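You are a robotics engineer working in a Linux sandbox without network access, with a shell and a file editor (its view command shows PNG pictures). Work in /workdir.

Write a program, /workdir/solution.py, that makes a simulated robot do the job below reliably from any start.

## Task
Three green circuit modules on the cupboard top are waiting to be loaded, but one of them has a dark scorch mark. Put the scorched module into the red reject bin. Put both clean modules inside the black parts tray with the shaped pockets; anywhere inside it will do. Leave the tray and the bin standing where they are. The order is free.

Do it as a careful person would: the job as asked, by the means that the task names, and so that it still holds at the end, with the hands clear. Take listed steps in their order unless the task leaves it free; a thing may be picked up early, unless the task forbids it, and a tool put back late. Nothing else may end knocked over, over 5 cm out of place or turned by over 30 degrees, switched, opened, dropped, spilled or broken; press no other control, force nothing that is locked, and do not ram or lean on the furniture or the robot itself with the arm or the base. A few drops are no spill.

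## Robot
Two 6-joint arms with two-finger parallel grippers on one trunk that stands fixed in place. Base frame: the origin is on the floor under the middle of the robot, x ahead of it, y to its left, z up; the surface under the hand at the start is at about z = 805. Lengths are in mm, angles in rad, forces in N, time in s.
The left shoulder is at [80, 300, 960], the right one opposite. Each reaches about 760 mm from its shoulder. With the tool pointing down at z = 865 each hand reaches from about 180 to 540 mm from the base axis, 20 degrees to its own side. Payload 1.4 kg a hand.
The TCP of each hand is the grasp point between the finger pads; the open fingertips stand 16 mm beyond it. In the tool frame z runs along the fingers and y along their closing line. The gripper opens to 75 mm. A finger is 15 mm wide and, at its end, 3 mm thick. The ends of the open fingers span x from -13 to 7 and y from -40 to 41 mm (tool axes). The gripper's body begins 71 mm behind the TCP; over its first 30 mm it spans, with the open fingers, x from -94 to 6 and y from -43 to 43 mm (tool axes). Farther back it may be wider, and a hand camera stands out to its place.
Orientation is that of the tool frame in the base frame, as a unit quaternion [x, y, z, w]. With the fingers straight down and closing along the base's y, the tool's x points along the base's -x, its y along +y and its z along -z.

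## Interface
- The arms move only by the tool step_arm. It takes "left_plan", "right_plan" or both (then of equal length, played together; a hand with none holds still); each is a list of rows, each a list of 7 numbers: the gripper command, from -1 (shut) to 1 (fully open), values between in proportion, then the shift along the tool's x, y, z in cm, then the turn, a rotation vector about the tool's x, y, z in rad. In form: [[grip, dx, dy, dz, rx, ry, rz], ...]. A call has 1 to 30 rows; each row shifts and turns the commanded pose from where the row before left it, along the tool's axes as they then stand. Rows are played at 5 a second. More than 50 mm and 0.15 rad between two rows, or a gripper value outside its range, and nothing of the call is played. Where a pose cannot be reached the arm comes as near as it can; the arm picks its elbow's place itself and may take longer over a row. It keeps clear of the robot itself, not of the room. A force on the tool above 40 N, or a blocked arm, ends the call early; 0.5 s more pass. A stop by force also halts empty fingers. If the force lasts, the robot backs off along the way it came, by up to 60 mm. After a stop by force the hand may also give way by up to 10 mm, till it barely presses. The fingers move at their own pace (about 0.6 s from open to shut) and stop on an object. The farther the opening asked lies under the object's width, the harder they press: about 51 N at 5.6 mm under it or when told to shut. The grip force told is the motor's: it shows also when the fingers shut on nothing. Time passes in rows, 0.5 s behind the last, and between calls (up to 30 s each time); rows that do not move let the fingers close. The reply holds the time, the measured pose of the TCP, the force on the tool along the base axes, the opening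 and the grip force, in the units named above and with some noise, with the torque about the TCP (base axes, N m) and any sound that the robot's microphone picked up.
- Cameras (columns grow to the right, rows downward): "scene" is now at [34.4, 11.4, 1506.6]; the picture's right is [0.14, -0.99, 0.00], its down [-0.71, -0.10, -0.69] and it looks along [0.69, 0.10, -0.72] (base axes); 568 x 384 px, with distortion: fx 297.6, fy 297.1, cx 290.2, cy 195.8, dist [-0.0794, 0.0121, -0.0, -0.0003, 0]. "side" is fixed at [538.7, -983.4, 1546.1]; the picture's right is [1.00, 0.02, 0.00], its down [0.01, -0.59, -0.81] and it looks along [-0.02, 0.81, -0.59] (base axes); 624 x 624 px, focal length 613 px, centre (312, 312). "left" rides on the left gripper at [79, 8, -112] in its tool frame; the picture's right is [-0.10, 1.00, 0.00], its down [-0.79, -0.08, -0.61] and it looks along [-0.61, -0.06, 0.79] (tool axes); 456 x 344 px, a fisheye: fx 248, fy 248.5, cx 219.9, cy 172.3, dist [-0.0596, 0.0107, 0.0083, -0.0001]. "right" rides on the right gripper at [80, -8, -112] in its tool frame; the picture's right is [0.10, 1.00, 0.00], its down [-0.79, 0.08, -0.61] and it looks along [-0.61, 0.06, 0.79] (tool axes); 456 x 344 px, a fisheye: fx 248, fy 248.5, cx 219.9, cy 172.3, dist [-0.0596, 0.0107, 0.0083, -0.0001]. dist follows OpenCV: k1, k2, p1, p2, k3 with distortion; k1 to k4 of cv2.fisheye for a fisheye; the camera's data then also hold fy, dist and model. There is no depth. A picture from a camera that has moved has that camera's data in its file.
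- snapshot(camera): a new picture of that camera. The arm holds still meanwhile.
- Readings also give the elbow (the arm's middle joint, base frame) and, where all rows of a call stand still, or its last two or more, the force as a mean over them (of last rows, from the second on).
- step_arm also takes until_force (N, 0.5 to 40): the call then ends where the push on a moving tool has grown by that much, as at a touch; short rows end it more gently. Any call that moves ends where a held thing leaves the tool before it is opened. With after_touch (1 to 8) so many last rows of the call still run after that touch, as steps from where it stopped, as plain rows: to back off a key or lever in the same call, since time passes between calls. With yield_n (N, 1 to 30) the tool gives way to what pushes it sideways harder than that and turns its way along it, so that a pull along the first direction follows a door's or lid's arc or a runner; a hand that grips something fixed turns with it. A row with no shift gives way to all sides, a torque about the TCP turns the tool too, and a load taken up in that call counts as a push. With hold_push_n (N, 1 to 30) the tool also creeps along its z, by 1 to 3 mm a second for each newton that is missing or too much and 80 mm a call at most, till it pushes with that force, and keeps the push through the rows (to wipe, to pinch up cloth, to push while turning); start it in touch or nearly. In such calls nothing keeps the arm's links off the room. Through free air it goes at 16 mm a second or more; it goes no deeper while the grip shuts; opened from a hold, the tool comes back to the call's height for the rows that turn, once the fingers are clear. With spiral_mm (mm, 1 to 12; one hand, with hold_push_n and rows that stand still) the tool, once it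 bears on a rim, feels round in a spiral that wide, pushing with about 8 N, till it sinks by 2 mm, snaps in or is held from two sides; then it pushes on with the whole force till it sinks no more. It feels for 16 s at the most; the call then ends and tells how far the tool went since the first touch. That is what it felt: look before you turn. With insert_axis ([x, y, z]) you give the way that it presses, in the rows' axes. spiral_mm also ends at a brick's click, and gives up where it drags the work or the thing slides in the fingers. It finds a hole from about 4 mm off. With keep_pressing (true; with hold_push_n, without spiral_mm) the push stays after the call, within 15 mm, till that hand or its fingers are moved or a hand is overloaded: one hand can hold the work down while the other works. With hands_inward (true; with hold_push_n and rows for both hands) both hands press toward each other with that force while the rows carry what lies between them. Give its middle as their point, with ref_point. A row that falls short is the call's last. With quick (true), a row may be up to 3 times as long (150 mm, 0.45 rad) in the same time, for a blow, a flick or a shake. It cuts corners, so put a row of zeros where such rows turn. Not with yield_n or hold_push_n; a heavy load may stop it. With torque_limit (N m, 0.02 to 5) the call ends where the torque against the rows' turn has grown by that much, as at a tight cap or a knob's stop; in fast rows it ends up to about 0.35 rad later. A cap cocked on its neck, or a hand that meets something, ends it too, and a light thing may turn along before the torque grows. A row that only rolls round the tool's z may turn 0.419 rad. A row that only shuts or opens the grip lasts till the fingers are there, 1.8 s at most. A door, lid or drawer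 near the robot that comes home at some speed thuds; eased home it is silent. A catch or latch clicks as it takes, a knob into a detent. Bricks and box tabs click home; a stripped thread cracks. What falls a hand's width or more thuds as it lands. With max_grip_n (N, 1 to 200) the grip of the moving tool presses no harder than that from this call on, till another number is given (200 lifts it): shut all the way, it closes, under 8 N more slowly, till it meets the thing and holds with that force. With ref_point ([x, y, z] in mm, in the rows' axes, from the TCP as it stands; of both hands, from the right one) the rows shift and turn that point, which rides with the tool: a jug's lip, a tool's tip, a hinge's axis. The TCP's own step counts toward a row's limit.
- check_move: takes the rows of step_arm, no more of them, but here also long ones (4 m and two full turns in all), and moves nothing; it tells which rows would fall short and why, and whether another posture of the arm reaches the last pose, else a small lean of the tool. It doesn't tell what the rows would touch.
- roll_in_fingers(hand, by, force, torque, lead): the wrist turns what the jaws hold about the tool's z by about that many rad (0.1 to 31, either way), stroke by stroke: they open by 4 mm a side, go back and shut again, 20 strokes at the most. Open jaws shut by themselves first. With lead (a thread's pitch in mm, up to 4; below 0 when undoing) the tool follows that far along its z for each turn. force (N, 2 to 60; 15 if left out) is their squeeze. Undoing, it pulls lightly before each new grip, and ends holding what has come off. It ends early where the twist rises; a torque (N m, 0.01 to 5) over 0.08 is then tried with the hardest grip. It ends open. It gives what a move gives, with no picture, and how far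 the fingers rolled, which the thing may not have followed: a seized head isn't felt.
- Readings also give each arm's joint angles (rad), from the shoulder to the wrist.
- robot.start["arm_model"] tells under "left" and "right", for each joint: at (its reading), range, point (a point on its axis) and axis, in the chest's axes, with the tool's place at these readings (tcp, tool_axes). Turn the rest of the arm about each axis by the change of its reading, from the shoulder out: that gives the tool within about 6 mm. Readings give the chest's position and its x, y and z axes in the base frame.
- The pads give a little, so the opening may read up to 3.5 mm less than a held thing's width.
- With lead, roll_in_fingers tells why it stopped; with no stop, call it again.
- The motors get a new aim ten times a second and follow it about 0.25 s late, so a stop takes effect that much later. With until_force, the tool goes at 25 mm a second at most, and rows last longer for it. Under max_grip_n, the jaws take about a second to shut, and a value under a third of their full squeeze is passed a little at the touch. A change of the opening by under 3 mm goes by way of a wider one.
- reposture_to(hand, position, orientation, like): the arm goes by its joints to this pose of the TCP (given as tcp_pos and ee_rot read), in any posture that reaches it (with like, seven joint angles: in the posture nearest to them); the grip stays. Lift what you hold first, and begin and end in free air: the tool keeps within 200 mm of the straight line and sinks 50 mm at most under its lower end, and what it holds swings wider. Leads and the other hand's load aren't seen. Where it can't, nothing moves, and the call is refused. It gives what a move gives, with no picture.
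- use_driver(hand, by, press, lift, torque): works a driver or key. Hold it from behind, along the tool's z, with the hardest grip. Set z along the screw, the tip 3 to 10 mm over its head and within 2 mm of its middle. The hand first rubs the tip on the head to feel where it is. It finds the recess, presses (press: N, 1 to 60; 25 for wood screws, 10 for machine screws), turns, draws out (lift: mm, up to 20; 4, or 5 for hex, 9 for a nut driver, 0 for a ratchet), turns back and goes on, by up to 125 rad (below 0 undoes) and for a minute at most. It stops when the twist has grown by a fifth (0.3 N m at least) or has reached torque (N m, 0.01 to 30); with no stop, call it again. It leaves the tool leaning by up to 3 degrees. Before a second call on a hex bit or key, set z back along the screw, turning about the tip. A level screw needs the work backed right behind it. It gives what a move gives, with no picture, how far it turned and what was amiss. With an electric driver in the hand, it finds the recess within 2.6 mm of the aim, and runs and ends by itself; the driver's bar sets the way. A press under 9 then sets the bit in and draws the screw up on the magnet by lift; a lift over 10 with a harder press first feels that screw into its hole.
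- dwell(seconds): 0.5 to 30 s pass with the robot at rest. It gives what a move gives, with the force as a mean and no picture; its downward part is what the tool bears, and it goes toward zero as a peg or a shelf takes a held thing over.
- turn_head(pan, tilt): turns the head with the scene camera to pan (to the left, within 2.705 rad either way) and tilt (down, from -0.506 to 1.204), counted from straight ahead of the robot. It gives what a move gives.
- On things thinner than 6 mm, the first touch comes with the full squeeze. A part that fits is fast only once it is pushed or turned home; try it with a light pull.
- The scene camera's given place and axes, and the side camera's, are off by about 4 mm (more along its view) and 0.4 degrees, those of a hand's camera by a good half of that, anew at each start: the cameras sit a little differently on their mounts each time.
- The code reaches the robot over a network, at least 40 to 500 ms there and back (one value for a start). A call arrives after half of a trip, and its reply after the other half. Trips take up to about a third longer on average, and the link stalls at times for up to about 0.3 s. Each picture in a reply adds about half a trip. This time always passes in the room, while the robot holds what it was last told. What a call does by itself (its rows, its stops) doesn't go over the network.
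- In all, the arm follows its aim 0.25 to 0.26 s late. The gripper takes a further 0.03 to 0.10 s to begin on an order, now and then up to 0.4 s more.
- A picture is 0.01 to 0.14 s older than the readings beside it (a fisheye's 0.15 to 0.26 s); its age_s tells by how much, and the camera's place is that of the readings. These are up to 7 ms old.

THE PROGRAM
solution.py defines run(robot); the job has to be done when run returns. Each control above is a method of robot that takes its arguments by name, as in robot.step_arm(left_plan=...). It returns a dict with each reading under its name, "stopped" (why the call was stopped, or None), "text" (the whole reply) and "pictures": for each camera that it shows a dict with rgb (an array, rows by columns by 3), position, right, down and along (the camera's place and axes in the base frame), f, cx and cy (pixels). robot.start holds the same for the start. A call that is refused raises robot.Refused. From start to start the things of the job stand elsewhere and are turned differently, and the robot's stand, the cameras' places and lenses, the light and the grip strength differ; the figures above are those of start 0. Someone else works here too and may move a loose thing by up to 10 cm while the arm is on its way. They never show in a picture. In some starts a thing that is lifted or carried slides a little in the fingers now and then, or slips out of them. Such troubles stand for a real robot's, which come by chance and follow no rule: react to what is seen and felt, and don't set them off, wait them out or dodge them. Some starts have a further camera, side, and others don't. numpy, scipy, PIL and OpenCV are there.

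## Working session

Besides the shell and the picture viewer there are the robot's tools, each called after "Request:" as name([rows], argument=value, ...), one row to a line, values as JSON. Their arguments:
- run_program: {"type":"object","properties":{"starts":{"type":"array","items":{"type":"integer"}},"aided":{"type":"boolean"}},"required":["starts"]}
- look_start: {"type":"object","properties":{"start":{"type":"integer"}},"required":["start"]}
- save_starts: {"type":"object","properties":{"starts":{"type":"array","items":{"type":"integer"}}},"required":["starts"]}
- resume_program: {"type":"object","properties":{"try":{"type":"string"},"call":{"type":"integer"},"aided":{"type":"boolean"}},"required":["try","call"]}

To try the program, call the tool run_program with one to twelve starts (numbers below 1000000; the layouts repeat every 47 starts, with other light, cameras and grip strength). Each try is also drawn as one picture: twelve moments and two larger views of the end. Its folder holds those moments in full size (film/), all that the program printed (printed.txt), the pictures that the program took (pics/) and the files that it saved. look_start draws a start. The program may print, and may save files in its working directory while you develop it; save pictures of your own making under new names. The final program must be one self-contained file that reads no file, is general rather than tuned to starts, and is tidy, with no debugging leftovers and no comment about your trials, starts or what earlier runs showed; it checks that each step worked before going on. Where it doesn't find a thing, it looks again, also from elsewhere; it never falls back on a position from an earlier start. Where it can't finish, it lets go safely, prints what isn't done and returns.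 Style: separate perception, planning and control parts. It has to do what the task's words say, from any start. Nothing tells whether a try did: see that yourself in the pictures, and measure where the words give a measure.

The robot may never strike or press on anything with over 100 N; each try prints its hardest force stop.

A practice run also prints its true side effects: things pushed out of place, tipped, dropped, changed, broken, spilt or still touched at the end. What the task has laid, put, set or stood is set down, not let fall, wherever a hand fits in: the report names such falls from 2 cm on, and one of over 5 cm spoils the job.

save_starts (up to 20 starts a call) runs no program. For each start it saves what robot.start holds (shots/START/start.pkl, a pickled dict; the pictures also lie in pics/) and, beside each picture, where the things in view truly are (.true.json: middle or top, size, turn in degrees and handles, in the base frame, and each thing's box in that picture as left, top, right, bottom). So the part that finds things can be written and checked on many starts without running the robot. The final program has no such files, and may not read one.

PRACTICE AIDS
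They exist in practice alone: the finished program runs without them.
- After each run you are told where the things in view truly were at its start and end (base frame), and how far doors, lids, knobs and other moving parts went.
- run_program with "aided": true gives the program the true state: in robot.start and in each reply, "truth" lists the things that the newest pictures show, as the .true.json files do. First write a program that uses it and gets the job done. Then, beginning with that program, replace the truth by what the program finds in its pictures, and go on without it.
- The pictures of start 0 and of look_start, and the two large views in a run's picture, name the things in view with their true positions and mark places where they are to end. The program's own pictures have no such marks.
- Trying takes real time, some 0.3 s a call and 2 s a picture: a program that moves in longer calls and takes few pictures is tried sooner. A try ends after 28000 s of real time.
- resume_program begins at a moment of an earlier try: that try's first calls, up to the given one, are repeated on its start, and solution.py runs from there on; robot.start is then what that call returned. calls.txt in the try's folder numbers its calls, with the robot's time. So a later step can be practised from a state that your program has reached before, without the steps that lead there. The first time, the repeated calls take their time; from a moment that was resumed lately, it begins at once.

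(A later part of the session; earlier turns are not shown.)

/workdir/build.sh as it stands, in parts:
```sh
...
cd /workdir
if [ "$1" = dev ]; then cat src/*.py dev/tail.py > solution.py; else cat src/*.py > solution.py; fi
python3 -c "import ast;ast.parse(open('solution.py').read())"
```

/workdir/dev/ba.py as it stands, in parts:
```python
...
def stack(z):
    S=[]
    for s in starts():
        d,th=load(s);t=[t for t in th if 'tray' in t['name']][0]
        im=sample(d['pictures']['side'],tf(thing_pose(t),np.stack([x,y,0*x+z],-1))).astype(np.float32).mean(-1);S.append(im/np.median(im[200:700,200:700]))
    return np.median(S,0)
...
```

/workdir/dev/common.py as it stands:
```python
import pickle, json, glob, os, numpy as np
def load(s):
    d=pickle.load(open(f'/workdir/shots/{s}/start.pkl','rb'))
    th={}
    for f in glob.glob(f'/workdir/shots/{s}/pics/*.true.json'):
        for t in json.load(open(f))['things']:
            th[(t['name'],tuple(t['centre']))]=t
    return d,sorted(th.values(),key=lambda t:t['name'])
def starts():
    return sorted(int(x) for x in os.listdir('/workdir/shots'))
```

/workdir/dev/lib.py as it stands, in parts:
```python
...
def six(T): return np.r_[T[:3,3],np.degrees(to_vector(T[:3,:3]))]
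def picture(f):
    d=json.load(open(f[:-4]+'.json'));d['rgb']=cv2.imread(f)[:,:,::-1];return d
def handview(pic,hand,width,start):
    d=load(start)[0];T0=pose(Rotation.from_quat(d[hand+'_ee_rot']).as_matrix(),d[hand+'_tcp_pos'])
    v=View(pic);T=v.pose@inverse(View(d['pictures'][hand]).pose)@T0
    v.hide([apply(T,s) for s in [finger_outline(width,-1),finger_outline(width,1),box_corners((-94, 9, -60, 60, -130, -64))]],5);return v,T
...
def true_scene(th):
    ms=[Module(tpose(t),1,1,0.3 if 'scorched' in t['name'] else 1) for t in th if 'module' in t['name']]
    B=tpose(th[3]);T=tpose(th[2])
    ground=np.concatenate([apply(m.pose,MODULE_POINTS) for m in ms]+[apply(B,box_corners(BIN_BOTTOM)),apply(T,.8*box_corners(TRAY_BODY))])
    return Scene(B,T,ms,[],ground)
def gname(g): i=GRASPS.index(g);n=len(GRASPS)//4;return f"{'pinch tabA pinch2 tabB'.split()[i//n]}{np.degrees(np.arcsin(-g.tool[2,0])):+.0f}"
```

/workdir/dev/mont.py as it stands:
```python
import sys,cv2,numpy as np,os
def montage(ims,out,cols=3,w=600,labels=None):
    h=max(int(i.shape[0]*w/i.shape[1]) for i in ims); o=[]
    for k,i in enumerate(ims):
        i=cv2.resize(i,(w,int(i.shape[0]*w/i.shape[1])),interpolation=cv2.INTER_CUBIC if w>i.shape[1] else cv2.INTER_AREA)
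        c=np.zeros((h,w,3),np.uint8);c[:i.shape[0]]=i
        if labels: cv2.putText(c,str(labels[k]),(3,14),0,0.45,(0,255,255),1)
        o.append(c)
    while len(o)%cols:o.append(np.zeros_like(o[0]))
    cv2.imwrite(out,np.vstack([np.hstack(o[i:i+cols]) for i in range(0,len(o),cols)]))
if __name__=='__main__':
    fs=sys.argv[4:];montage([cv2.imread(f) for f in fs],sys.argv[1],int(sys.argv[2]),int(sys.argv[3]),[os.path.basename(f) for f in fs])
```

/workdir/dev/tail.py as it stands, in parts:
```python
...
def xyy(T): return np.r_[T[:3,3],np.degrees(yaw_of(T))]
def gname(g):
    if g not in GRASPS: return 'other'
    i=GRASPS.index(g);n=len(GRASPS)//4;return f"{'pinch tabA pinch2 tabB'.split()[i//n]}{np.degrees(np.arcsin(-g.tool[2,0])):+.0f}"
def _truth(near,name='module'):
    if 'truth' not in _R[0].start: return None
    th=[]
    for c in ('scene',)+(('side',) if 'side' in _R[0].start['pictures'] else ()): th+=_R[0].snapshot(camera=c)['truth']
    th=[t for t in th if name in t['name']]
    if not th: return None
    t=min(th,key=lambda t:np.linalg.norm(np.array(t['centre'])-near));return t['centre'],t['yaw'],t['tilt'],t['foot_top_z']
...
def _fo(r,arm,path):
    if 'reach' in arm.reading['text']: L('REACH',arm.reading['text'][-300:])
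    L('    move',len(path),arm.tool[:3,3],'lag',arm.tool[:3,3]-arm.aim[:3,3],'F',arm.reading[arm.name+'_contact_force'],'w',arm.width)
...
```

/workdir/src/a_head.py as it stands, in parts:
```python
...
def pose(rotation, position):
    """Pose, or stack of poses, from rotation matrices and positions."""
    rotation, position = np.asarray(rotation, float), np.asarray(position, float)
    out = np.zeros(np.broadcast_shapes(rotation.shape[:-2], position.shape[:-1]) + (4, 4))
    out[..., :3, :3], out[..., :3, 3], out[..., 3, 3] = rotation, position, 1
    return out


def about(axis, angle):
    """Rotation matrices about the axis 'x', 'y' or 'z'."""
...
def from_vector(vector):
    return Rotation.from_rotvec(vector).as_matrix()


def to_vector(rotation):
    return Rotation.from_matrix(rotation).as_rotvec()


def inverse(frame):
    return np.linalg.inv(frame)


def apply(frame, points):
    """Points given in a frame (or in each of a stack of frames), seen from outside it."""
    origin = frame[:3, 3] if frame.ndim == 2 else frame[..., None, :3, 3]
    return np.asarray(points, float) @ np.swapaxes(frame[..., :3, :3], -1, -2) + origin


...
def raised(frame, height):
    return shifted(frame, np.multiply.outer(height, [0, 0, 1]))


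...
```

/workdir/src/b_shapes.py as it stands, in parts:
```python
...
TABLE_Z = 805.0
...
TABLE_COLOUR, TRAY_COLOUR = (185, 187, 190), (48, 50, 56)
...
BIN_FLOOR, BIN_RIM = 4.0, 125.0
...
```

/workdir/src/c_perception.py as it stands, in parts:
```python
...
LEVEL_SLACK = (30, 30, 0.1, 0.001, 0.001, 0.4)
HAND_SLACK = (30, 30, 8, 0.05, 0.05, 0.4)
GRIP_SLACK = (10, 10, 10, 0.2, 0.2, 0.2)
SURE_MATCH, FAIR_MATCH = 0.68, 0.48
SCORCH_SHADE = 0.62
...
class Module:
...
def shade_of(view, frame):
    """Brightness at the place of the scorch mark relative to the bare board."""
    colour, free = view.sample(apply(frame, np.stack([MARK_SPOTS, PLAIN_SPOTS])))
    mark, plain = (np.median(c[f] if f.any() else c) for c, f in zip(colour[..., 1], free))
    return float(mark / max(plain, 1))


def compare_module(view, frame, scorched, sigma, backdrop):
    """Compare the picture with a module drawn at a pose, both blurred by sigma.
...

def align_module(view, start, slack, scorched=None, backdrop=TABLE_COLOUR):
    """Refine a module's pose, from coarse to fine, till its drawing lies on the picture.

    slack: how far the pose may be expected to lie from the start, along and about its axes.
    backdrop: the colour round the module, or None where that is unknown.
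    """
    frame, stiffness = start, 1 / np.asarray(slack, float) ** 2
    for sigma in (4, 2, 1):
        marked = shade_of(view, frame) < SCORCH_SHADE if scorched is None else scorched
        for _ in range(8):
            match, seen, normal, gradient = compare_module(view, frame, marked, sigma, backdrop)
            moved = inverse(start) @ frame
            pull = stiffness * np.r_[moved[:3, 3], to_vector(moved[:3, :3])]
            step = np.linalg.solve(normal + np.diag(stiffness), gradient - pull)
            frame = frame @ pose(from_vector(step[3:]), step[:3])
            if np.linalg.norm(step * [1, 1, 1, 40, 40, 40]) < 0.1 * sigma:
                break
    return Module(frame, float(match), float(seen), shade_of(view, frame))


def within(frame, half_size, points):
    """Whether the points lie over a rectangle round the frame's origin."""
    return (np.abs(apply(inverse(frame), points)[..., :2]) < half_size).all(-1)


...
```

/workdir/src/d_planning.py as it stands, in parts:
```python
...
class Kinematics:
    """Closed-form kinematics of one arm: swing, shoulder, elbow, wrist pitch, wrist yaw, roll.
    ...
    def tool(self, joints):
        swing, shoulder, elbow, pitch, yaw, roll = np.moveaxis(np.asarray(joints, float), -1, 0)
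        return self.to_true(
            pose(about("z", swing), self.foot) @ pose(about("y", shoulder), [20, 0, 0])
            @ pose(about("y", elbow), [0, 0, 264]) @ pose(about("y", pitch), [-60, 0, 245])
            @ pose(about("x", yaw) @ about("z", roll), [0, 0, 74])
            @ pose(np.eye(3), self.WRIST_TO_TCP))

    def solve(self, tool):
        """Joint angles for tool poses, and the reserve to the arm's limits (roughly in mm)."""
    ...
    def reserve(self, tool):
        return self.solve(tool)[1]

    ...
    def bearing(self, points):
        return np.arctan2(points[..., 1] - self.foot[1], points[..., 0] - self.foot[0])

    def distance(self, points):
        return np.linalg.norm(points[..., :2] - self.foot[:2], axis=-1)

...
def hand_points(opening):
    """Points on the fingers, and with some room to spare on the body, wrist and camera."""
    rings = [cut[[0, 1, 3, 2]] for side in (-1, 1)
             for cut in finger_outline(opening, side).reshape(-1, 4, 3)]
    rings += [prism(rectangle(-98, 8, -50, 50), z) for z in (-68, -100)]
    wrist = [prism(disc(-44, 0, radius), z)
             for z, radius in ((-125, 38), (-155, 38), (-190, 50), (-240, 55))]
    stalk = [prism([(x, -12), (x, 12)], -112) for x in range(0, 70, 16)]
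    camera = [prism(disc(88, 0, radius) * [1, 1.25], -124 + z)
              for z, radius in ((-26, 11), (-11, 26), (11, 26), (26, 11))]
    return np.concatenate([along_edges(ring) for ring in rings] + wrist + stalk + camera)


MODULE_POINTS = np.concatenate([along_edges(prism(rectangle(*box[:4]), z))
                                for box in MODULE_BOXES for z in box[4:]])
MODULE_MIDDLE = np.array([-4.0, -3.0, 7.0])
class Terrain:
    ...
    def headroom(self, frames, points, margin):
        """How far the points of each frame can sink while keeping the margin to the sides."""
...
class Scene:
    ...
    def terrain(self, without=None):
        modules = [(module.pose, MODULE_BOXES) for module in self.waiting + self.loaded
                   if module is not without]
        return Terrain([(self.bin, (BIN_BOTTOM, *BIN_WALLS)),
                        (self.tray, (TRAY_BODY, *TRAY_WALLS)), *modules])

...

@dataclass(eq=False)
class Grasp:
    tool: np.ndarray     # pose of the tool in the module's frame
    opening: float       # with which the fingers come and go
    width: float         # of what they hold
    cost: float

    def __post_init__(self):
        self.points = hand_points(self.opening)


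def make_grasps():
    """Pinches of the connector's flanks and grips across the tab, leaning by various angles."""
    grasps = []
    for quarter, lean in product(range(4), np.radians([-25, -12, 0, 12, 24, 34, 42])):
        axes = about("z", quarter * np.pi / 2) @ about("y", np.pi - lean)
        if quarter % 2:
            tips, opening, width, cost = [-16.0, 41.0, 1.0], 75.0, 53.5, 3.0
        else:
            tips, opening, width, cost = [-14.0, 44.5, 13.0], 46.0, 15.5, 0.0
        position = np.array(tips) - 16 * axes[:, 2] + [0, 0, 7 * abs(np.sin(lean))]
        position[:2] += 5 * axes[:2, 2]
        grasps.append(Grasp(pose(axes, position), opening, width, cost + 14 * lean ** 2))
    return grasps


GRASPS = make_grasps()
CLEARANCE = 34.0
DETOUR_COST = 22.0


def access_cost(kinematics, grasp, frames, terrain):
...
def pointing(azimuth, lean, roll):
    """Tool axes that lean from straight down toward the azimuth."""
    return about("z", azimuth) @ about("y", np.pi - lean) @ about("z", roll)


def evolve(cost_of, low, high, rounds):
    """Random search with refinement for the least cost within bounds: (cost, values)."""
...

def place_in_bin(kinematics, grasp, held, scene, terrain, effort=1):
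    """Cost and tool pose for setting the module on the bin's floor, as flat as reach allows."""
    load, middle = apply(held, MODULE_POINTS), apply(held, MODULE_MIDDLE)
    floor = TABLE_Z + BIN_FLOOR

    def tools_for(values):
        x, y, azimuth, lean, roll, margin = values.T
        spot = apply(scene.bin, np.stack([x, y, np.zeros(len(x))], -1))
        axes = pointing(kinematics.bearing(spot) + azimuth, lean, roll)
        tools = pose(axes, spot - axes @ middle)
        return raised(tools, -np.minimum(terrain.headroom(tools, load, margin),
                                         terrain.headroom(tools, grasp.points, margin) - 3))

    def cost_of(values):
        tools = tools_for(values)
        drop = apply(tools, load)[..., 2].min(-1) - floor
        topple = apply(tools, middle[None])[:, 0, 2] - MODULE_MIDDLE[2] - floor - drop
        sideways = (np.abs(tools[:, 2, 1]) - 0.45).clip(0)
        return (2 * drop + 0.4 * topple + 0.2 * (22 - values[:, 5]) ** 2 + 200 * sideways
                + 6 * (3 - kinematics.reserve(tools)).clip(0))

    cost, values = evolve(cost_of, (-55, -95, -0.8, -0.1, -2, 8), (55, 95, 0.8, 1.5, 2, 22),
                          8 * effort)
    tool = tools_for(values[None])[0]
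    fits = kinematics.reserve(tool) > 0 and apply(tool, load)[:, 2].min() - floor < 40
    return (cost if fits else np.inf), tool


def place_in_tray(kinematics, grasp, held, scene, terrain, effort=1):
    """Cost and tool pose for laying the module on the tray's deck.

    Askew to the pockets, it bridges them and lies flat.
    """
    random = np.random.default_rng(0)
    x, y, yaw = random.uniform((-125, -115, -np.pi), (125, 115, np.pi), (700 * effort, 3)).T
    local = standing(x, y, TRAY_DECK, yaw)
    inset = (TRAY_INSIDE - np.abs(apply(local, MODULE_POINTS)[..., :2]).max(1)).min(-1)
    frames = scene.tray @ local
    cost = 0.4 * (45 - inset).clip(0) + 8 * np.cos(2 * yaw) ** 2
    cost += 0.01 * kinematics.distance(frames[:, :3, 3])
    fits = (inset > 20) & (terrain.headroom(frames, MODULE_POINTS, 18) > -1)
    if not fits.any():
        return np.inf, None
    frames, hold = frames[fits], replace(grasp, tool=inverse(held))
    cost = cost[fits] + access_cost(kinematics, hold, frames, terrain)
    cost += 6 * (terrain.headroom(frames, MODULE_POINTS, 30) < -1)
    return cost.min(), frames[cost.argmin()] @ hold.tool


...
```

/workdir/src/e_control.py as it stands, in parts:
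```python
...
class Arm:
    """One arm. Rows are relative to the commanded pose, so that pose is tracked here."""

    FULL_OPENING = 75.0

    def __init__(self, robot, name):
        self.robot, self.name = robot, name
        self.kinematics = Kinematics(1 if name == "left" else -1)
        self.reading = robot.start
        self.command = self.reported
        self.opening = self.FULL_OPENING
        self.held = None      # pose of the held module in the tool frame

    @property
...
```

```bash
cd /workdir && grep -E "^\[(2[2-9]|3[0-2]|8[3-9]|9[89]|10[0-8]|12[7-9]|13[0-2])\]" runs/009_start5/log.txt | cut -c1-130; cat > dev/pics.py <<'EOF'
import sys,glob,os
def files(run):
    calls=[int(l.split()[0]) for l in open(f'/workdir/runs/{run}/calls.txt') if 'snapshot' in l]
    fs=sorted((f for f in glob.glob(f'/workdir/runs/{run}/pics/*.png') if not os.path.basename(f).startswith('000')),key=lambda f:int(os.path.basename(f).split('_')[0]))
    return dict(zip(calls,fs))
if __name__=='__main__':
    d=files(sys.argv[1]);print(' '.join(d[int(c)] for c in sys.argv[2:]))
EOF
python3 dev/mont.py view/a.png 3 456 $(python3 dev/pics.py 009_start5 27 30 32 88 104 106)
```

```text
[22]   align m0.88 s1.00 [ 0.6  1.8  0.4  0.7  0.1 -0.1]
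[22] sight shift [  4.9 -11.3  -0.5] skew [-0.  -2.1  1.8]
[23]     move 3 [ 424.2 -240.   836.3] lag [ 2.7 -1.1  4.8] F [0.6, -0.3, 2.0] w 46.1
[24]     move 1 [ 422.4 -240.1  835.1] lag [ 1.7 -1.7  5. ] F [1.2, 0.2, 1.3] w 46.1
[24]   settle err [-0.7 -0.7  0.5] ang 0.5 lead [-2.5  1.  -4.5] res 23
[25]     move 2 [ 421.8 -239.6  834.2] lag [ 1.1 -1.2  4.1] F [-0.4, -1.4, 2.0] w 15.4
[26]     move 3 [ 417.5 -241.5  864.9] lag [-3.2 -3.1 -7.2] F [-0.5, 0.0, -2.6] w 15.4
[27]   align m0.58 s0.89 [  6.3   2.7  -3.1   7.1 -10.4  -6.4]
[27] hold slid 13.633266807588306 w 15.4
[29]     move 36 [551.8  60.4 931.5] lag [ -1.5  -4.9 -16.2] F [5.8, 5.0, 0.6] w 15.4
[30]   align m0.75 s0.90 [-6.1 -2.6  5.5 -6.2 10.6  5.3]
[30] hold slid 14.796547206160142 w 15.4
[31]     move 5 [530.1  58.8 933.6] lag [-2.2 -4.2 -2.3] F [-10.7, -8.7, -4.4] w 15.4
[32]   align m0.78 s0.90 [ 0.1 -0.6 -0.1 -0.3  0.3  0. ]
[32] hold slid 0.6534489543642792 w 15.4
[83]   align m0.86 s1.00 [ 1.4  6.9  1.4  0.5 -0.3 -0. ]
[83] sight shift [-1.1 -1.5 -7.5] skew [1.  1.1 1.9]
[84]     move 3 [ 665.7 -190.8  826.9] lag [0.7 2.4 9.4] F [-8.6, -0.5, 1.6] w 75.2
[85]     move 1 [ 665.4 -192.2  823.3] lag [0.8 2.4 9.3] F [5.6, 1.3, 1.0] w 75.2
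[85]   settle err [0.2 0.4 0.8] ang 0.9 lead [-0.6 -2.  -8.5] res 46
[86]     move 2 [ 665.9 -192.7  822.1] lag [1.3 1.9 8.1] F [-6.6, -0.1, 0.6] w 52.8
[87]     move 3 [ 655.3 -194.6  833.1] lag [ -9.3   0.  -22.9] F [6.8, 2.4, -3.9] w 52.8
[88]   align m0.40 s0.70 [ -2.2   0.1  11.9 -12.8   2.6  -5. ]
[88] hold slid 24.258583423298703 w 52.8
[89]     move 2 [ 657.9 -194.1  839.6] lag [ -6.7   0.5 -16.4] F [2.3, 1.7, -1.5] w 74.9
[98]   align m0.86 s0.89 [ 0.6  5.7  1.6  0.6 -0.2  0.3]
[98] sight shift [-1.2 -3.8 -8.7] skew [0.9 1.5 2.1]
[99]     move 2 [ 657.5 -194.7  834.4] lag [ 0.6 -0.6  6.2] F [-1.8, -2.0, 2.4] w 74.9
[100]     move 1 [ 655.3 -195.2  825.9] lag [ 0.2 -1.2  4.1] F [6.7, 0.9, -0.1] w 74.9
[101]     move 1 [ 655.5 -195.   823. ] lag [ 0.4 -1.4  3.4] F [3.9, 0.8, 1.7] w 74.9
[101]   settle err [ 0.2 -0.4 -0.2] ang 0.5 lead [-0.1  1.  -3.6] res 23
[102]     move 2 [ 655.7 -195.4  824. ] lag [ 0.6 -1.8  4.4] F [-6.1, -1.2, 0.2] w 53.1
[103]     move 3 [ 651.  -196.2  855.9] lag [-4.1 -2.6 -5.7] F [-10.4, -2.7, -2.1] w 53.1
[104]   align m0.67 s0.68 [  4.3  10.6  16.3 -14.7   0.2   0.8]
[104] hold slid 33.53267200068591 w 53.1
[105]     move 23 [ 420.7 -135.   864.1] lag [-2.   0.1  3. ] F [-1.6, -1.1, 1.4] w 53.1
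[106]   align m0.65 s0.54 [  4.9  13.1  23.3 -12.6  -1.8   2.3]
[106] hold slid 40.569161661922934 w 53.1
[107]     move 3 [ 425.9 -144.9  864.1] lag [-2.  -0.2  0.3] F [-6.7, -2.5, -1.5] w 53.1
[108]   align m0.63 s0.53 [ 1.7  2.6  3.2 -0.4 -1.7  1.1]
[108] hold slid 5.425707398062873 w 53.1
[127]   align m0.87 s0.96 [-1.4  0.1 -1.1  1.2 -0.4  0.1]
[127] sight shift [-3.3  1.8 -4.3] skew [-2.  -1.   0.1]
[128]     move 3 [ 423.8 -147.4  827.5] lag [-0.3 -2.4  9.3] F [0.6, -0.5, 1.6] w 74.9
[129]     move 1 [ 424.7 -146.5  823.2] lag [-0.1 -2.3  8.4] F [-1.1, 0.0, 1.5] w 74.9
[129]   settle err [ 0. -0. -0.] ang 0.9 lead [ 0.1  2.3 -8.4] res 41
[130]     move 2 [ 424.7 -146.4  822.7] lag [-0.1 -2.2  7.9] F [-2.6, 2.4, 2.4] w 53.4
[131]     move 3 [ 418.9 -139.1  837.9] lag [ -5.9   5.1 -18.9] F [-2.7, 4.1, -3.9] w 53.4
[132]   align m0.69 s0.59 [  4.5  10.3  20.4 -15.3  -2.7   7.3]
[132] hold slid 41.76602404791008 w 53.4
```

View /workdir/view/a.png

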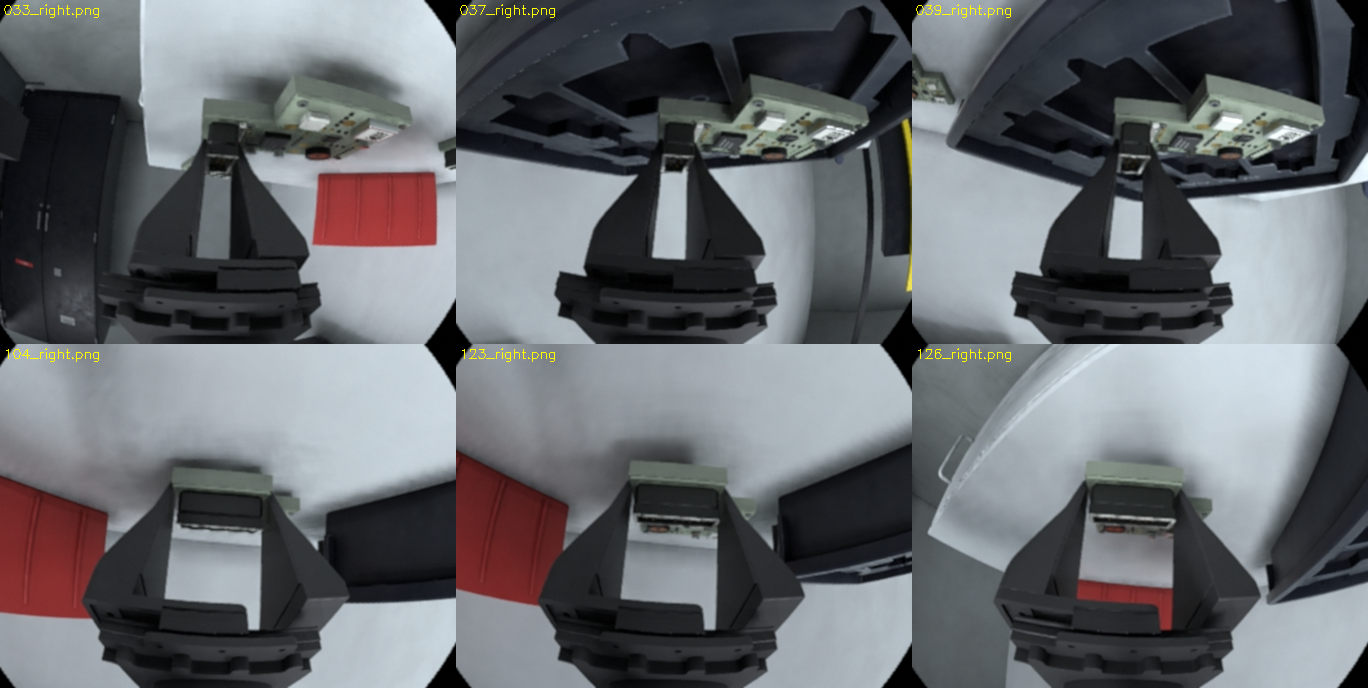

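```bash
cd /workdir && python3 - <<'EOF'
p='src/c_perception.py';s=open(p).read()
a=s.index('def align_module');b=s.index('def within')
s=s[:a]+'''def align_module(view, start, slack, scorched=None, backdrop=TABLE_COLOUR, pivot=np.eye(4)):
    """Refine a module's pose, from coarse to fine, till its drawing lies on the picture.

    slack: how far the pose may be expected to lie from the start, along and about the axes
    of the pivot (a pose in the module's frame). backdrop: the colour round it, if known.
    """
    axes, lever = pivot[:3, :3].T, np.cross(pivot[:3, 3], np.eye(3))
    to_pivot = np.block([[axes, axes @ lever], [np.zeros((3, 3)), axes]])
    frame, stiffness = start, to_pivot.T / np.asarray(slack, float) ** 2
    for sigma in (4, 2, 1):
        marked = shade_of(view, frame) < SCORCH_SHADE if scorched is None else scorched
        for _ in range(8):
            match, seen, normal, gradient = compare_module(view, frame, marked, sigma, backdrop)
            moved = inverse(start @ pivot) @ frame @ pivot
            pull = stiffness @ np.r_[moved[:3, 3], to_vector(moved[:3, :3])]
            step = np.linalg.solve(normal + stiffness @ to_pivot, gradient - pull)
            frame = frame @ pose(from_vector(step[3:]), step[:3])
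            if np.linalg.norm(step * [1, 1, 1, 40, 40, 40]) < 0.1 * sigma:
                break
    return Module(frame, float(match), float(seen), shade_of(view, frame))


'''+s[b:]
s=s.replace('GRIP_SLACK = (10, 10, 10, 0.2, 0.2, 0.2)','GRIP_SLACK = (4, 1, 4, 0.005, 0.08, 0.005)').replace('HAND_SLACK = (30, 30, 8, 0.05, 0.05, 0.4)','HAND_SLACK = (30, 30, 20, 0.1, 0.1, 0.4)')
open(p,'w').write(s)
EOF
cat > dev/t5.py <<'EOF'
import lib
from lib import *
from pics import files
import re,sys
w=np.array([.1,.2,.3]);p=np.array([3.,5,7]);assert np.allclose(np.cross(p,np.eye(3))@w,np.cross(w,p))
data=[]
for run in sorted(glob.glob('/workdir/runs/009*')):
    name=run.split('/')[-1];st=int(name.split('start')[1]);F=files(name)
    for l in open(run+'/log.txt'):
        if 'PLAN Transfer' in l: hand=l.split()[3];sc=l.split()[4]=='S';gn=re.search(r'\$\d+ (\S+)',l)[1]
        if 'hold slid' in l:
            c=int(l[1:l.index(']')]);v,T=handview(picture(F[c]),hand,float(l.split()[-1]),st);g=[g for g in GRASPS if gname(g)==gn][0];data.append((st,c,gn,v,T,g,sc))
for st,c,gn,v,T,g,sc in data:
    o=f'{st} {c:3d} {gn:10s}'
    for e in ((80,90,72),(115,128,104),(140,152,125)):
        lib.EDGE=e;m=align_module(v,T@inverse(g.tool),GRIP_SLACK,sc,None,g.tool);d=six(inverse(T)@m.pose@g.tool)
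        o+=f' | m{m.match:.2f} {d[0]:5.1f} {d[1]:5.1f} {d[2]:5.1f} r{d[4]:5.1f}'
    print(o)
EOF
cd dev && python3 t5.py
```

```text
1  19 pinch2+12  | m0.82   1.7  -0.2   0.0 r  1.5 | m0.84   1.6  -0.2   0.3 r  1.5 | m0.84   1.5  -0.1   0.4 r  1.5
1  21 pinch2+12  | m0.68   1.8  -0.1  -0.2 r  0.7 | m0.63   1.6  -0.0   0.0 r  0.7 | m0.59   1.6  -0.1   0.0 r  0.7
1  96 pinch+0    | m0.89   1.0   0.0   2.6 r  1.3 | m0.91   0.9   0.0   2.8 r  1.3 | m0.91   0.8   0.0   2.9 r  1.2
1  98 pinch+0    | m0.86   1.0  -0.0   2.7 r  1.6 | m0.87   0.8  -0.1   2.9 r  1.5 | m0.87   0.7  -0.1   3.1 r  1.4
1 132 pinch+24   | m0.77   2.4   1.5   2.9 r  0.2 | m0.78   2.2   1.4   3.2 r  0.2 | m0.78   2.1   1.4   3.4 r  0.3
1 134 pinch+24   | m0.80   2.7   1.7   2.7 r  0.7 | m0.82   2.6   1.7   2.8 r  0.8 | m0.82   2.5   1.7   3.0 r  0.8
1 157 tabA+42    | m0.75   0.5  -0.1   0.6 r -0.6 | m0.76   0.6  -0.1   0.7 r -0.5 | m0.76   0.6  -0.0   0.8 r -0.5
1 160 tabA+42    | m0.73  -0.3   0.1   2.2 r -1.1 | m0.71   0.1  -0.1   1.6 r -1.0 | m0.70   0.4  -0.3   1.0 r -0.9
1 184 pinch+24   | m0.80   2.2   1.6   2.3 r  0.9 | m0.82   2.1   1.6   2.4 r  0.9 | m0.82   2.1   1.6   2.6 r  1.0
1 186 pinch+24   | m0.78   2.3   1.7   2.3 r  0.8 | m0.79   2.2   1.7   2.4 r  0.8 | m0.79   2.1   1.7   2.5 r  0.9
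2  19 pinch+12   | m0.84   1.9  -0.5   3.6 r  1.2 | m0.86   1.8  -0.5   3.8 r  1.2 | m0.86   1.7  -0.6   3.9 r  1.2
2  21 pinch+12   | m0.81   2.0  -0.4   3.6 r  1.6 | m0.81   1.9  -0.4   3.7 r  1.5 | m0.81   1.8  -0.5   3.8 r  1.5
2  43 tabA+0     | m0.84   2.8   0.3  -0.6 r -1.3 | m0.84   2.8   0.3  -0.6 r -1.3 | m0.84   2.8   0.3  -0.6 r -1.3
2  45 tabA+0     | m0.66   3.3   1.7  -1.2 r -0.8 | m0.66   3.3   1.7  -1.2 r -0.8 | m0.66   3.3   1.7  -1.2 r -0.8
2  86 pinch+24   | m0.80   3.1   0.1   0.6 r  0.2 | m0.82   3.0   0.1   0.7 r  0.3 | m0.82   2.9   0.1   0.9 r  0.3
2  88 pinch+24   | m0.78   3.1  -0.3   0.7 r  0.3 | m0.79   3.0  -0.4   0.9 r  0.3 | m0.78   2.9  -0.4   0.9 r  0.3
3  17 pinch2+0   | m0.86   1.5  -1.8  -1.3 r -0.3 | m0.87   1.4  -1.8  -1.1 r -0.4 | m0.87   1.3  -1.8  -1.0 r -0.5
3  19 pinch2+0   | m0.82   1.4  -2.1  -1.6 r -0.4 | m0.81   1.1  -1.9  -1.3 r -0.7 | m0.80   1.1  -1.9  -1.2 r -0.8
3  41 pinch+0    | m0.71   1.5   2.7  -0.4 r  1.5 | m0.71   1.3   2.7  -0.2 r  1.3 | m0.70   1.3   2.8  -0.3 r  1.1
3  43 pinch+0    | m0.87   1.2   2.6  -0.0 r  0.0 | m0.88   1.0   2.5   0.3 r -0.2 | m0.88   0.8   2.6   0.5 r -0.3
3  65 tabA+0     | m0.82   3.6   1.7  -1.3 r -0.5 | m0.82   3.6   1.7  -1.3 r -0.5 | m0.82   3.6   1.7  -1.3 r -0.5
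3  68 tabA+0     | m0.68   3.8   1.7  -1.2 r  0.1 | m0.68   3.8   1.7  -1.2 r  0.1 | m0.68   3.8   1.7  -1.2 r  0.1
3 114 pinch2+42  | m0.76  -1.2  -1.7  -2.0 r  0.1 | m0.78  -1.6  -1.7  -1.6 r  0.4 | m0.77  -2.0  -1.5  -1.1 r  0.5
3 116 pinch2+42  | m0.80  -1.1  -1.7  -2.1 r  0.8 | m0.80  -1.5  -1.7  -1.9 r  1.1 | m0.78  -1.9  -1.7  -1.5 r  1.3
4  19 tabA+0     | m0.86   5.4   0.1   0.2 r  0.5 | m0.86   5.4   0.1   0.2 r  0.5 | m0.86   5.4   0.1   0.2 r  0.5
4  22 tabA+0     | m0.69   6.4   0.8  -1.3 r  0.5 | m0.69   6.4   0.8  -1.3 r  0.5 | m0.69   6.4   0.8  -1.3 r  0.5
4  65 tabA+24    | m0.81  -0.3  -0.3  -1.3 r -0.4 | m0.81  -0.4  -0.3  -1.3 r -0.4 | m0.81  -0.4  -0.3  -1.3 r -0.4
4  67 tabA+24    | m0.82  -0.1  -0.5  -1.7 r -0.5 | m0.81  -0.1  -0.5  -1.7 r -0.5 | m0.81  -0.1  -0.5  -1.7 r -0.6
4  92 pinch+34   | m0.78   1.2   2.3   0.8 r  1.8 | m0.79   0.9   2.2   1.3 r  2.1 | m0.79   0.6   2.2   1.8 r  2.3
4  94 pinch+34   | m0.75   1.0   2.1   1.4 r  2.2 | m0.77   0.8   2.1   1.8 r  2.5 | m0.76   0.6   2.0   2.1 r  2.7
4 133 tabB+34    | m0.65   4.6   0.4  -9.7 r-13.5 | m0.80  -0.3  -0.1  -0.8 r  5.6 | m0.87  -6.0  -0.2   7.9 r 10.5
4 135 tabB+34    | m0.65   5.4   0.1 -10.9 r-12.4 | m0.91  -6.7  -0.1   9.3 r 11.3 | m0.94  -8.2  -0.4  11.6 r 12.3
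4 137 tabB+34    | m0.63   7.1   0.2 -13.4 r-14.5 | m0.88  -0.4   0.5  -0.3 r  7.1 | m0.87  -1.7   0.3   1.8 r 10.0
4 139 tabB+34    | m0.61   7.9   1.2 -14.6 r-15.3 | m0.86   0.4   0.6  -1.4 r  6.0 | m0.89  -2.0   0.2   2.4 r 10.3
4 159 pinch+12   | m0.68  -2.3  -0.8   1.1 r  0.3 | m0.69  -2.5  -0.9   1.5 r  0.2 | m0.69  -2.7  -0.9   1.6 r  0.1
4 161 pinch+12   | m0.84  -2.4  -0.8   1.4 r -0.1 | m0.87  -2.6  -0.8   1.6 r -0.1 | m0.88  -2.6  -0.8   1.7 r -0.1
4 186 pinch+34   | m0.76   0.8   2.3  -1.8 r  1.5 | m0.78   0.5   2.2  -1.4 r  1.7 | m0.78   0.3   2.2  -1.1 r  1.8
4 188 pinch+34   | m0.74   0.4   2.1  -1.1 r  2.1 | m0.74   0.2   2.0  -0.8 r  2.2 | m0.73  -0.0   2.0  -0.5 r  2.4
5  27 pinch2+42  | m0.72  -0.7   0.6  -0.1 r  0.7 | m0.62   0.8   0.2   2.5 r 17.6 | m0.62  -0.7   0.5   4.4 r 16.6
5  30 pinch2+42  | m0.75  -0.8   0.5  -1.1 r -0.0 | m0.71  -1.4   0.5  -0.5 r  0.3 | m0.68  -2.1   0.7   0.5 r  0.6
5  32 pinch2+42  | m0.77  -0.7   0.6  -0.9 r -0.4 | m0.76  -1.2   0.6  -0.3 r -0.2 | m0.74  -1.6   0.7   0.2 r  0.1
5  53 tabA+0     | m0.78   0.1   1.7  -1.3 r  1.2 | m0.78   0.1   1.7  -1.3 r  1.2 | m0.78   0.1   1.7  -1.3 r  1.2
5  56 tabA+0     | m0.61   0.5   1.9  -1.0 r  3.6 | m0.61   0.5   1.9  -1.0 r  3.6 | m0.61   0.5   1.9  -1.0 r  3.6
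5  88 tabB+42    | m0.58   0.9   1.6  -2.4 r -8.7 | m0.81   0.6   1.2  -2.3 r -3.3 | m0.89  -5.8   1.3   8.4 r  4.8
5 104 tabB+34    | m0.66   8.5   2.7 -10.2 r-14.7 | m0.73   1.8   0.6   2.9 r  7.7 | m0.89  -4.6   1.1  14.2 r 20.7
5 106 tabB+34    | m0.61   8.4   1.8  -9.5 r-11.2 | m0.77  -1.3   0.7   8.9 r 17.0 | m0.83  -2.6   1.3  11.2 r 20.3
5 108 tabB+34    | m0.82   5.1   0.4  -2.2 r  4.9 | m0.85   2.0   0.4   3.4 r 11.4 | m0.91  -4.8   0.2  14.7 r 13.8
5 132 tabB+34    | m0.67   5.3  -0.8 -11.8 r-15.1 | m0.83  -7.9  -1.1  10.4 r 11.6 | m0.87  -9.0  -1.2  12.1 r 13.0
5 149 tabB+42    | m0.61  -2.3  -1.9   0.5 r -9.4 | m0.88  -3.6  -1.4   2.3 r  0.9 | m0.88  -7.9  -1.8   9.0 r  5.1
5 165 pinch+0    | m0.77   1.4   0.7  -0.9 r  0.7 | m0.76   1.1   0.7  -0.5 r  0.5 | m0.76   1.0   0.7  -0.4 r  0.4
5 167 pinch+0    | m0.88   1.3   0.9  -0.6 r  0.2 | m0.90   1.1   0.9  -0.3 r  0.1 | m0.91   1.0   0.9  -0.1 r  0.0
5 190 pinch+34   | m0.77   0.8  -1.9   0.5 r -0.3 | m0.79   0.6  -1.9   0.8 r -0.1 | m0.79   0.4  -2.0   1.1 r  0.0
5 192 pinch+34   | m0.79   0.5  -2.2   1.3 r -0.1 | m0.80   0.3  -2.2   1.5 r  0.0 | m0.79   0.2  -2.2   1.8 r  0.1
6  16 pinch+12   | m0.83   0.7  -0.3   0.4 r  0.4 | m0.86   0.5  -0.4   0.5 r  0.4 | m0.86   0.4  -0.4   0.7 r  0.4
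6  18 pinch+12   | m0.80   0.6  -0.4   0.3 r  0.4 | m0.80   0.4  -0.5   0.6 r  0.4 | m0.79   0.3  -0.5   0.7 r  0.4
6  39 pinch2-12  | m0.83  -0.3   1.2  -0.6 r -0.3 | m0.83  -0.4   1.3  -0.4 r -0.3 | m0.83  -0.4   1.3  -0.4 r -0.3
6  42 pinch2-12  | m0.51   0.2   0.8  -1.5 r -0.9 | m0.50   0.1   0.9  -1.3 r -0.9 | m0.50   0.1   0.9  -1.4 r -0.8
6  85 pinch2+24  | m0.83  -0.1  -0.2  -2.8 r -0.2 | m0.85  -0.2  -0.1  -2.5 r -0.1 | m0.85  -0.4  -0.1  -2.3 r -0.0
6  87 pinch2+24  | m0.82  -0.4  -0.3  -2.6 r  0.4 | m0.82  -0.7  -0.1  -2.2 r  0.5 | m0.80  -0.9  -0.0  -1.9 r  0.7
```

```bash
cd /workdir && python3 - <<'EOF'
p='src/d_planning.py';s=open(p).read()
a=s.index('@dataclass(eq=False)\nclass Grasp');b=s.index('GRASPS = make')
s=s[:a]+'''@dataclass(eq=False)
class Grasp:
    tool: np.ndarray     # pose of the tool in the module's frame
    width: float         # of what the fingers hold
    cost: float

    def __post_init__(self):
        self.opening = min(self.width + 30, FULL_OPENING)     # to come with
        self.parting = self.width + 13                        # to leave with
        self.points = hand_points(self.opening)


def make_grasps():
    """Grips of the connector, by its flanks or its ends, leaning by various angles.

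    Held by the outer end of its connector, a module reaches deepest into the bin.
    """
    leans = np.radians([-25, -12, 0, 12, 24, 34, 42])
    kinds = (((0, 2), (-14, 44.5, 15.5), 15.5, 0, leans), ((1, 3), (-16, 44.5, 17), 46.5, 3, leans),
             ((0, 2), (-31, 44.5, 17), 15.5, 6, leans[1:5]))
    grasps = []
    for quarters, tips, width, cost, angles in kinds:
        for quarter, lean in product(quarters, angles):
            axes = about("z", quarter * np.pi / 2) @ about("y", np.pi - lean)
            position = np.array(tips) - 16 * axes[:, 2] + [0, 0, 6 * abs(np.sin(lean))]
            position[:2] += 4 * axes[:2, 2]
            grasps.append(Grasp(pose(axes, position), width, cost + 14 * lean ** 2))
    return grasps


'''+s[b:]
a=s.index('def place_in_bin');b=s.index('def place_in_tray')
s=s[:a]+'''def place_in_bin(kinematics, grasp, held, scene, terrain, effort=1):
    """Cost and tool pose for setting the module on the bin's floor, as flat as reach allows.

    Above all, the module must reach the floor before the hand comes down on the rim.
    """
    load, middle = apply(held, MODULE_POINTS), apply(held, MODULE_MIDDLE)
    hand, floor = hand_points(grasp.parting), TABLE_Z + BIN_FLOOR

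    def tools_for(values):
        x, y, azimuth, lean, roll = values.T[:5]
        spot = apply(scene.bin, np.stack([x, y, np.zeros(len(x))], -1))
        axes = pointing(kinematics.bearing(spot) + azimuth, lean, roll)
        tools = pose(axes, spot - axes @ middle)
        return raised(tools, floor - apply(tools, load)[..., 2].min(-1))

    def cost_of(values):
        tools, margin = tools_for(values), values[:, 5]
        spare = terrain.headroom(tools, hand, 4)
        overlap = ((-terrain.headroom(tools, load, margin)).clip(0)
                   + (-6 - terrain.headroom(tools, hand, margin)).clip(0))
        topple = apply(tools, middle[None])[:, 0, 2] - MODULE_MIDDLE[2] - floor
        sideways = (np.abs(tools[:, 2, 1]) - 0.45).clip(0)
        return (3 * (12 - spare).clip(0) + 4 * overlap + 0.4 * topple + 60 * sideways
                + 0.2 * (22 - margin) ** 2 + 8 * (3 - kinematics.reserve(tools)).clip(0))

    cost, values = evolve(cost_of, (-55, -95, -0.8, -0.1, -2, 8), (55, 95, 0.8, 1.5, 2, 22),
                          8 * effort)
    return (cost if cost < 200 else np.inf), tools_for(values[None])[0]


'''+s[b:]
open(p,'w').write(s)
p='src/b_shapes.py';s=open(p).read()
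s=s.replace('PALM = ','FULL_OPENING = 75.0\nPALM = ')
open(p,'w').write(s)
p='src/e_control.py';s=open(p).read()
s=s.replace('    FULL_OPENING = 75.0\n\n','').replace('self.FULL_OPENING','FULL_OPENING')
open(p,'w').write(s)
GN='''def gname(g):
    i=GRASPS.index(g);k=i//7 if i<28 else 4+(i-28)//4
    return f"{'pinch endA pinch2 endB far far2'.split()[k]}{np.degrees(np.arcsin(-g.tool[2,0])):+.0f}"
'''
p='dev/lib.py';s=open(p).read();s=s[:s.index('def gname')]+GN;open(p,'w').write(s)
p='dev/tail.py';s=open(p).read();s=s[:s.index('def gname')]+GN+s[s.index('def _truth'):];s=s.replace("if 'reach' in arm","if 'out of reach' in arm").replace("arm.reading['text'][-300:]","arm.reading['text'][:200].replace('\\n',' ')");open(p,'w').write(s)
EOF
cat > dev/t6.py <<'EOF'
from lib import *
import sys,time
for s in map(int,sys.argv[1:]):
    sc=true_scene(load(s)[1]);m=[m for m in sc.waiting if m.scorched][0];ter=sc.terrain(m);k=Kinematics(1 if sc.bin[1,3]>0 else -1);R=[];t0=time.time()
    for g in GRASPS:
        c,T=place_in_bin(k,g,inverse(g.tool),sc,ter);R.append((c+g.cost,g))
    R.sort(key=lambda r:r[0]);o=f'{s:2d} d{k.distance(sc.bin[:3,3]):.0f} {time.time()-t0:.0f}s';seen=set()
    for c0,g in R:
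        n=gname(g).rstrip('+-0123456789') + ('2' if '2+' in gname(g) or '2-' in gname(g) else '')
        if n in seen or len(seen)>1: continue
        seen.add(n);c,T=place_in_bin(k,g,inverse(g.tool),sc,ter,3);P=T@inverse(g.tool)
        mg=max([j for j in range(0,31,2) if ter.headroom(P,MODULE_POINTS,j)>-1]+[-1])
        o+=f" | {gname(g):9s} ${c0:3.0f}>{c+g.cost:3.0f} spare {ter.headroom(T,hand_points(g.parting),4):3.0f} tilt {np.degrees(np.arccos(P[2,2])):2.0f} side {T[2,1]:5.2f} top {apply(P,[0,0,15])[2]-824:2.0f} m{mg}"
    print(o,flush=True)
EOF
cd dev; (OMP_NUM_THREADS=1 python3 t6.py $(seq 0 16) > o1.txt &  OMP_NUM_THREADS=1 python3 t6.py $(seq 17 33) > o2.txt; wait); cat o1.txt o2.txt
```

```text
 0 d653 2s | pinch2+12 $ 18> 17 spare  23 tilt 40 side -0.01 top 33 m20 | far2+0    $ 19> 18 spare  20 tilt 43 side  0.01 top 25 m22
 1 d616 2s | pinch+24  $ 18> 13 spare  34 tilt 26 side  0.44 top 23 m18 | pinch2+0  $ 18> 17 spare  71 tilt 37 side  0.06 top 33 m20
 2 d683 2s | pinch2+12 $ 18> 18 spare  21 tilt 44 side -0.01 top 35 m22 | far2-12   $ 22> 22 spare  16 tilt 65 side  0.00 top 30 m24
 3 d761 2s | pinch2+0  $ 25> 24 spare  12 tilt 70 side  0.17 top 49 m22 | endA+0    $ 46> 40 spare  22 tilt 69 side -0.29 top 45 m14
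 4 d746 2s | pinch2-12 $ 41> 34 spare  10 tilt 79 side -0.19 top 50 m30 | far2+12   $ 51> 43 spare  13 tilt 59 side -0.47 top 50 m14
 5 d728 2s | pinch2+0  $ 23> 22 spare  13 tilt 64 side  0.09 top 46 m24 | far2-12   $ 33> 30 spare  12 tilt 69 side -0.44 top 50 m20
 6 d674 2s | endA+0    $ 20> 20 spare  14 tilt 46 side -0.35 top 42 m18 | pinch2-12 $ 22> 21 spare  15 tilt 63 side -0.00 top 42 m24
 7 d613 2s | endA+0    $ 15> 11 spare  14 tilt 32 side  0.03 top 21 m22 | far2+12   $ 17> 14 spare  20 tilt 24 side  0.00 top 16 m22
 8 d701 2s | pinch2+12 $ 21> 19 spare  44 tilt 48 side  0.00 top 37 m24 | far2+0    $ 25> 24 spare  36 tilt 60 side -0.18 top 39 m26
 9 d567 2s | endA+0    $ 10>  8 spare  20 tilt 25 side  0.00 top 17 m22 | far2+0    $ 16> 15 spare  27 tilt 28 side  0.00 top 18 m22
10 d653 2s | pinch2+0  $ 24> 20 spare  15 tilt 55 side  0.02 top 40 m20 | far+12    $ 26> 25 spare  22 tilt 33 side  0.54 top 30 m20
11 d591 2s | endA+0    $ 13>  8 spare  25 tilt 27 side  0.01 top 18 m24 | far2+0    $ 17> 15 spare  26 tilt 29 side  0.02 top 19 m22
12 d639 2s | endA+0    $ 17> 15 spare  18 tilt 41 side -0.18 top 34 m26 | pinch2+0  $ 18> 17 spare  38 tilt 45 side -0.00 top 35 m22
13 d679 2s | pinch2+12 $ 18> 18 spare  21 tilt 44 side -0.00 top 35 m22 | endA-12   $ 23> 24 spare  24 tilt 65 side -0.36 top 47 m20
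14 d749 2s | pinch2+0  $ 30> 28 spare  27 tilt 77 side  0.03 top 44 m24 | far2-12   $ 59> 53 spare   9 tilt 75 side -0.63 top 56 m20
15 d517 2s | pinch+12  $ 13>  3 spare  23 tilt  6 side  0.11 top  6 m20 | endA-25   $ 14> 12 spare  12 tilt 31 side  0.04 top 21 m22
16 d576 2s | endA+12   $ 16>  6 spare  16 tilt 17 side  0.00 top 12 m22 | pinch2+0  $ 17> 16 spare  35 tilt 39 side -0.01 top 33 m20
17 d652 2s | pinch2-12 $ 22> 22 spare  15 tilt 65 side  0.02 top 43 m20 | endA-25   $ 27> 16 spare  12 tilt 44 side  0.32 top 28 m26
18 d622 2s | endA+0    $ 14> 13 spare  18 tilt 36 side -0.10 top 28 m20 | pinch2+0  $ 17> 17 spare  43 tilt 42 side -0.01 top 34 m20
19 d749 2s | pinch2-25 $ 32> 30 spare  12 tilt 91 side -0.43 top 54 m20 | far2-12   $ 49> 50 spare  10 tilt 73 side -0.59 top 55 m18
20 d610 2s | endA-12   $ 17> 15 spare  26 tilt 47 side -0.09 top 32 m22 | pinch2+0  $ 17> 16 spare  44 tilt 41 side -0.00 top 33 m20
21 d611 2s | far2+12   $ 16> 14 spare  20 tilt 23 side  0.01 top 16 m22 | endA-12   $ 18> 13 spare  25 tilt 42 side  0.00 top 25 m26
22 d631 2s | endA+12   $ 16> 14 spare  12 tilt 29 side -0.17 top 27 m18 | pinch2+0  $ 18> 17 spare  39 tilt 44 side  0.00 top 35 m22
23 d705 2s | pinch2-12 $ 24> 22 spare  12 tilt 70 side  0.03 top 44 m20 | endA-12   $ 28> 29 spare  13 tilt 65 side -0.35 top 47 m18
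24 d559 2s | endA-12   $ 10>  9 spare  20 tilt 27 side  0.02 top 18 m24 | pinch+12  $ 15>  5 spare  27 tilt  9 side  0.14 top 11 m20
25 d609 2s | endA+12   $ 14>  7 spare  14 tilt 20 side  0.02 top 14 m20 | far2+0    $ 17> 16 spare  26 tilt 33 side  0.01 top 21 m22
26 d585 2s | endA+12   $ 11>  4 spare  12 tilt  9 side  0.01 top  7 m20 | pinch+12  $ 15>  8 spare  36 tilt 17 side  0.29 top 18 m20
27 d689 2s | pinch2+12 $ 19> 18 spare  33 tilt 45 side  0.00 top 35 m22 | far2+0    $ 24> 20 spare  15 tilt 50 side  0.00 top 28 m22
28 d625 2s | endA+0    $ 17> 16 spare  38 tilt 35 side -0.45 top 38 m22 | pinch+0   $ 21> 17 spare  13 tilt 31 side  0.51 top 32 m20
29 d686 2s | pinch2+12 $ 24> 18 spare  29 tilt 38 side  0.08 top 34 m20 | endA-12   $ 34> 30 spare  14 tilt 66 side -0.54 top 53 m20
30 d710 2s | pinch2+0  $ 21> 20 spare  38 tilt 61 side  0.00 top 41 m26 | far2-12   $ 28> 27 spare  22 tilt 74 side -0.18 top 40 m22
31 d685 2s | pinch2+0  $ 20> 19 spare  45 tilt 53 side  0.00 top 39 m22 | far2-12   $ 24> 23 spare  25 tilt 69 side -0.03 top 32 m26
32 d693 2s | pinch2-12 $ 28> 22 spare  27 tilt 63 side  0.05 top 44 m20 | endA-12   $ 28> 23 spare  15 tilt 62 side -0.44 top 50 m20
33 d624 2s | endA-12   $ 16> 12 spare  27 tilt 37 side  0.17 top 25 m22 | far2+0    $ 17> 16 spare  18 tilt 29 side  0.17 top 21 m22
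```

```bash
cd /workdir && python3 - <<'EOF'
p='src/d_planning.py';s=open(p).read()
s=s.replace('terrain.headroom(tools, hand, 4)','terrain.headroom(tools, hand, 8)')
s=s.replace('for z in (-68, -100)]','for z in (-68, -84, -100)]')
s=s.replace('((-125, 38), (-155, 38), (-190, 50), (-240, 55))','((-120, 38), (-140, 38), (-160, 38), (-190, 50), (-240, 55))')
open(p,'w').write(s)
EOF
sed -i 's/hand_points(g.parting),4)/hand_points(g.parting),8)/; s/ m{mg}"/ m{mg} q{np.degrees(k.joints(T)[4]):.0f} r{k.reserve(T):.0f}"/; s/len(seen)>1/len(seen)>2/' dev/t6.py
cd dev; (OMP_NUM_THREADS=1 python3 t6.py 3 4 5 > o1.txt &  OMP_NUM_THREADS=1 python3 t6.py 14 19 23 > o2.txt; wait); cat o1.txt o2.txt
```

```text
 3 d761 2s | pinch2+0  $ 25> 24 spare  13 tilt 69 side  0.19 top 50 m20 q2 r5 | endA+24   $ 52> 51 spare  15 tilt 58 side -0.39 top 47 m10 q-42 r6 | far2+24   $ 61> 51 spare  15 tilt 56 side -0.31 top 44 m12 q-36 r6
 4 d746 2s | pinch2-12 $ 47> 43 spare   6 tilt 75 side -0.15 top 49 m20 q-7 r5 | far2-12   $ 70> 68 spare   1 tilt 75 side -0.52 top 53 m20 q-8 r3 | far+24    $ 98> 97 spare  -4 tilt 65 side  0.75 top 55 m20 q4 r4
 5 d728 2s | pinch2+0  $ 23> 23 spare  12 tilt 63 side  0.13 top 47 m22 q9 r3 | far2-12   $ 51> 46 spare   7 tilt 68 side -0.47 top 51 m20 q9 r3 | endA-25   $ 95> 84 spare  -3 tilt 76 side -0.57 top 54 m16 q9 r4
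14 d749 2s | pinch2-12 $ 56> 53 spare   2 tilt 78 side -0.01 top 43 m30 q-6 r3 | far2-12   $ 77> 73 spare   1 tilt 73 side -0.59 top 55 m24 q2 r5 | far+24    $102> 99 spare  -4 tilt 66 side  0.75 top 56 m20 q1 r3
19 d749 2s | pinch2-12 $ 45> 45 spare   6 tilt 79 side -0.28 top 52 m18 q17 r4 | far2-12   $ 76> 73 spare   1 tilt 73 side -0.57 top 54 m22 q-5 r4 | far+24    $100> 99 spare  -4 tilt 67 side  0.74 top 56 m20 q-2 r3
23 d705 2s | pinch2-12 $ 24> 23 spare  12 tilt 68 side  0.10 top 46 m22 q19 r4 | endA+12   $ 39> 43 spare  13 tilt 46 side -0.37 top 43 m12 q2 r6 | far2+12   $ 41> 38 spare  14 tilt 47 side -0.38 top 43 m14 q5 r15
```

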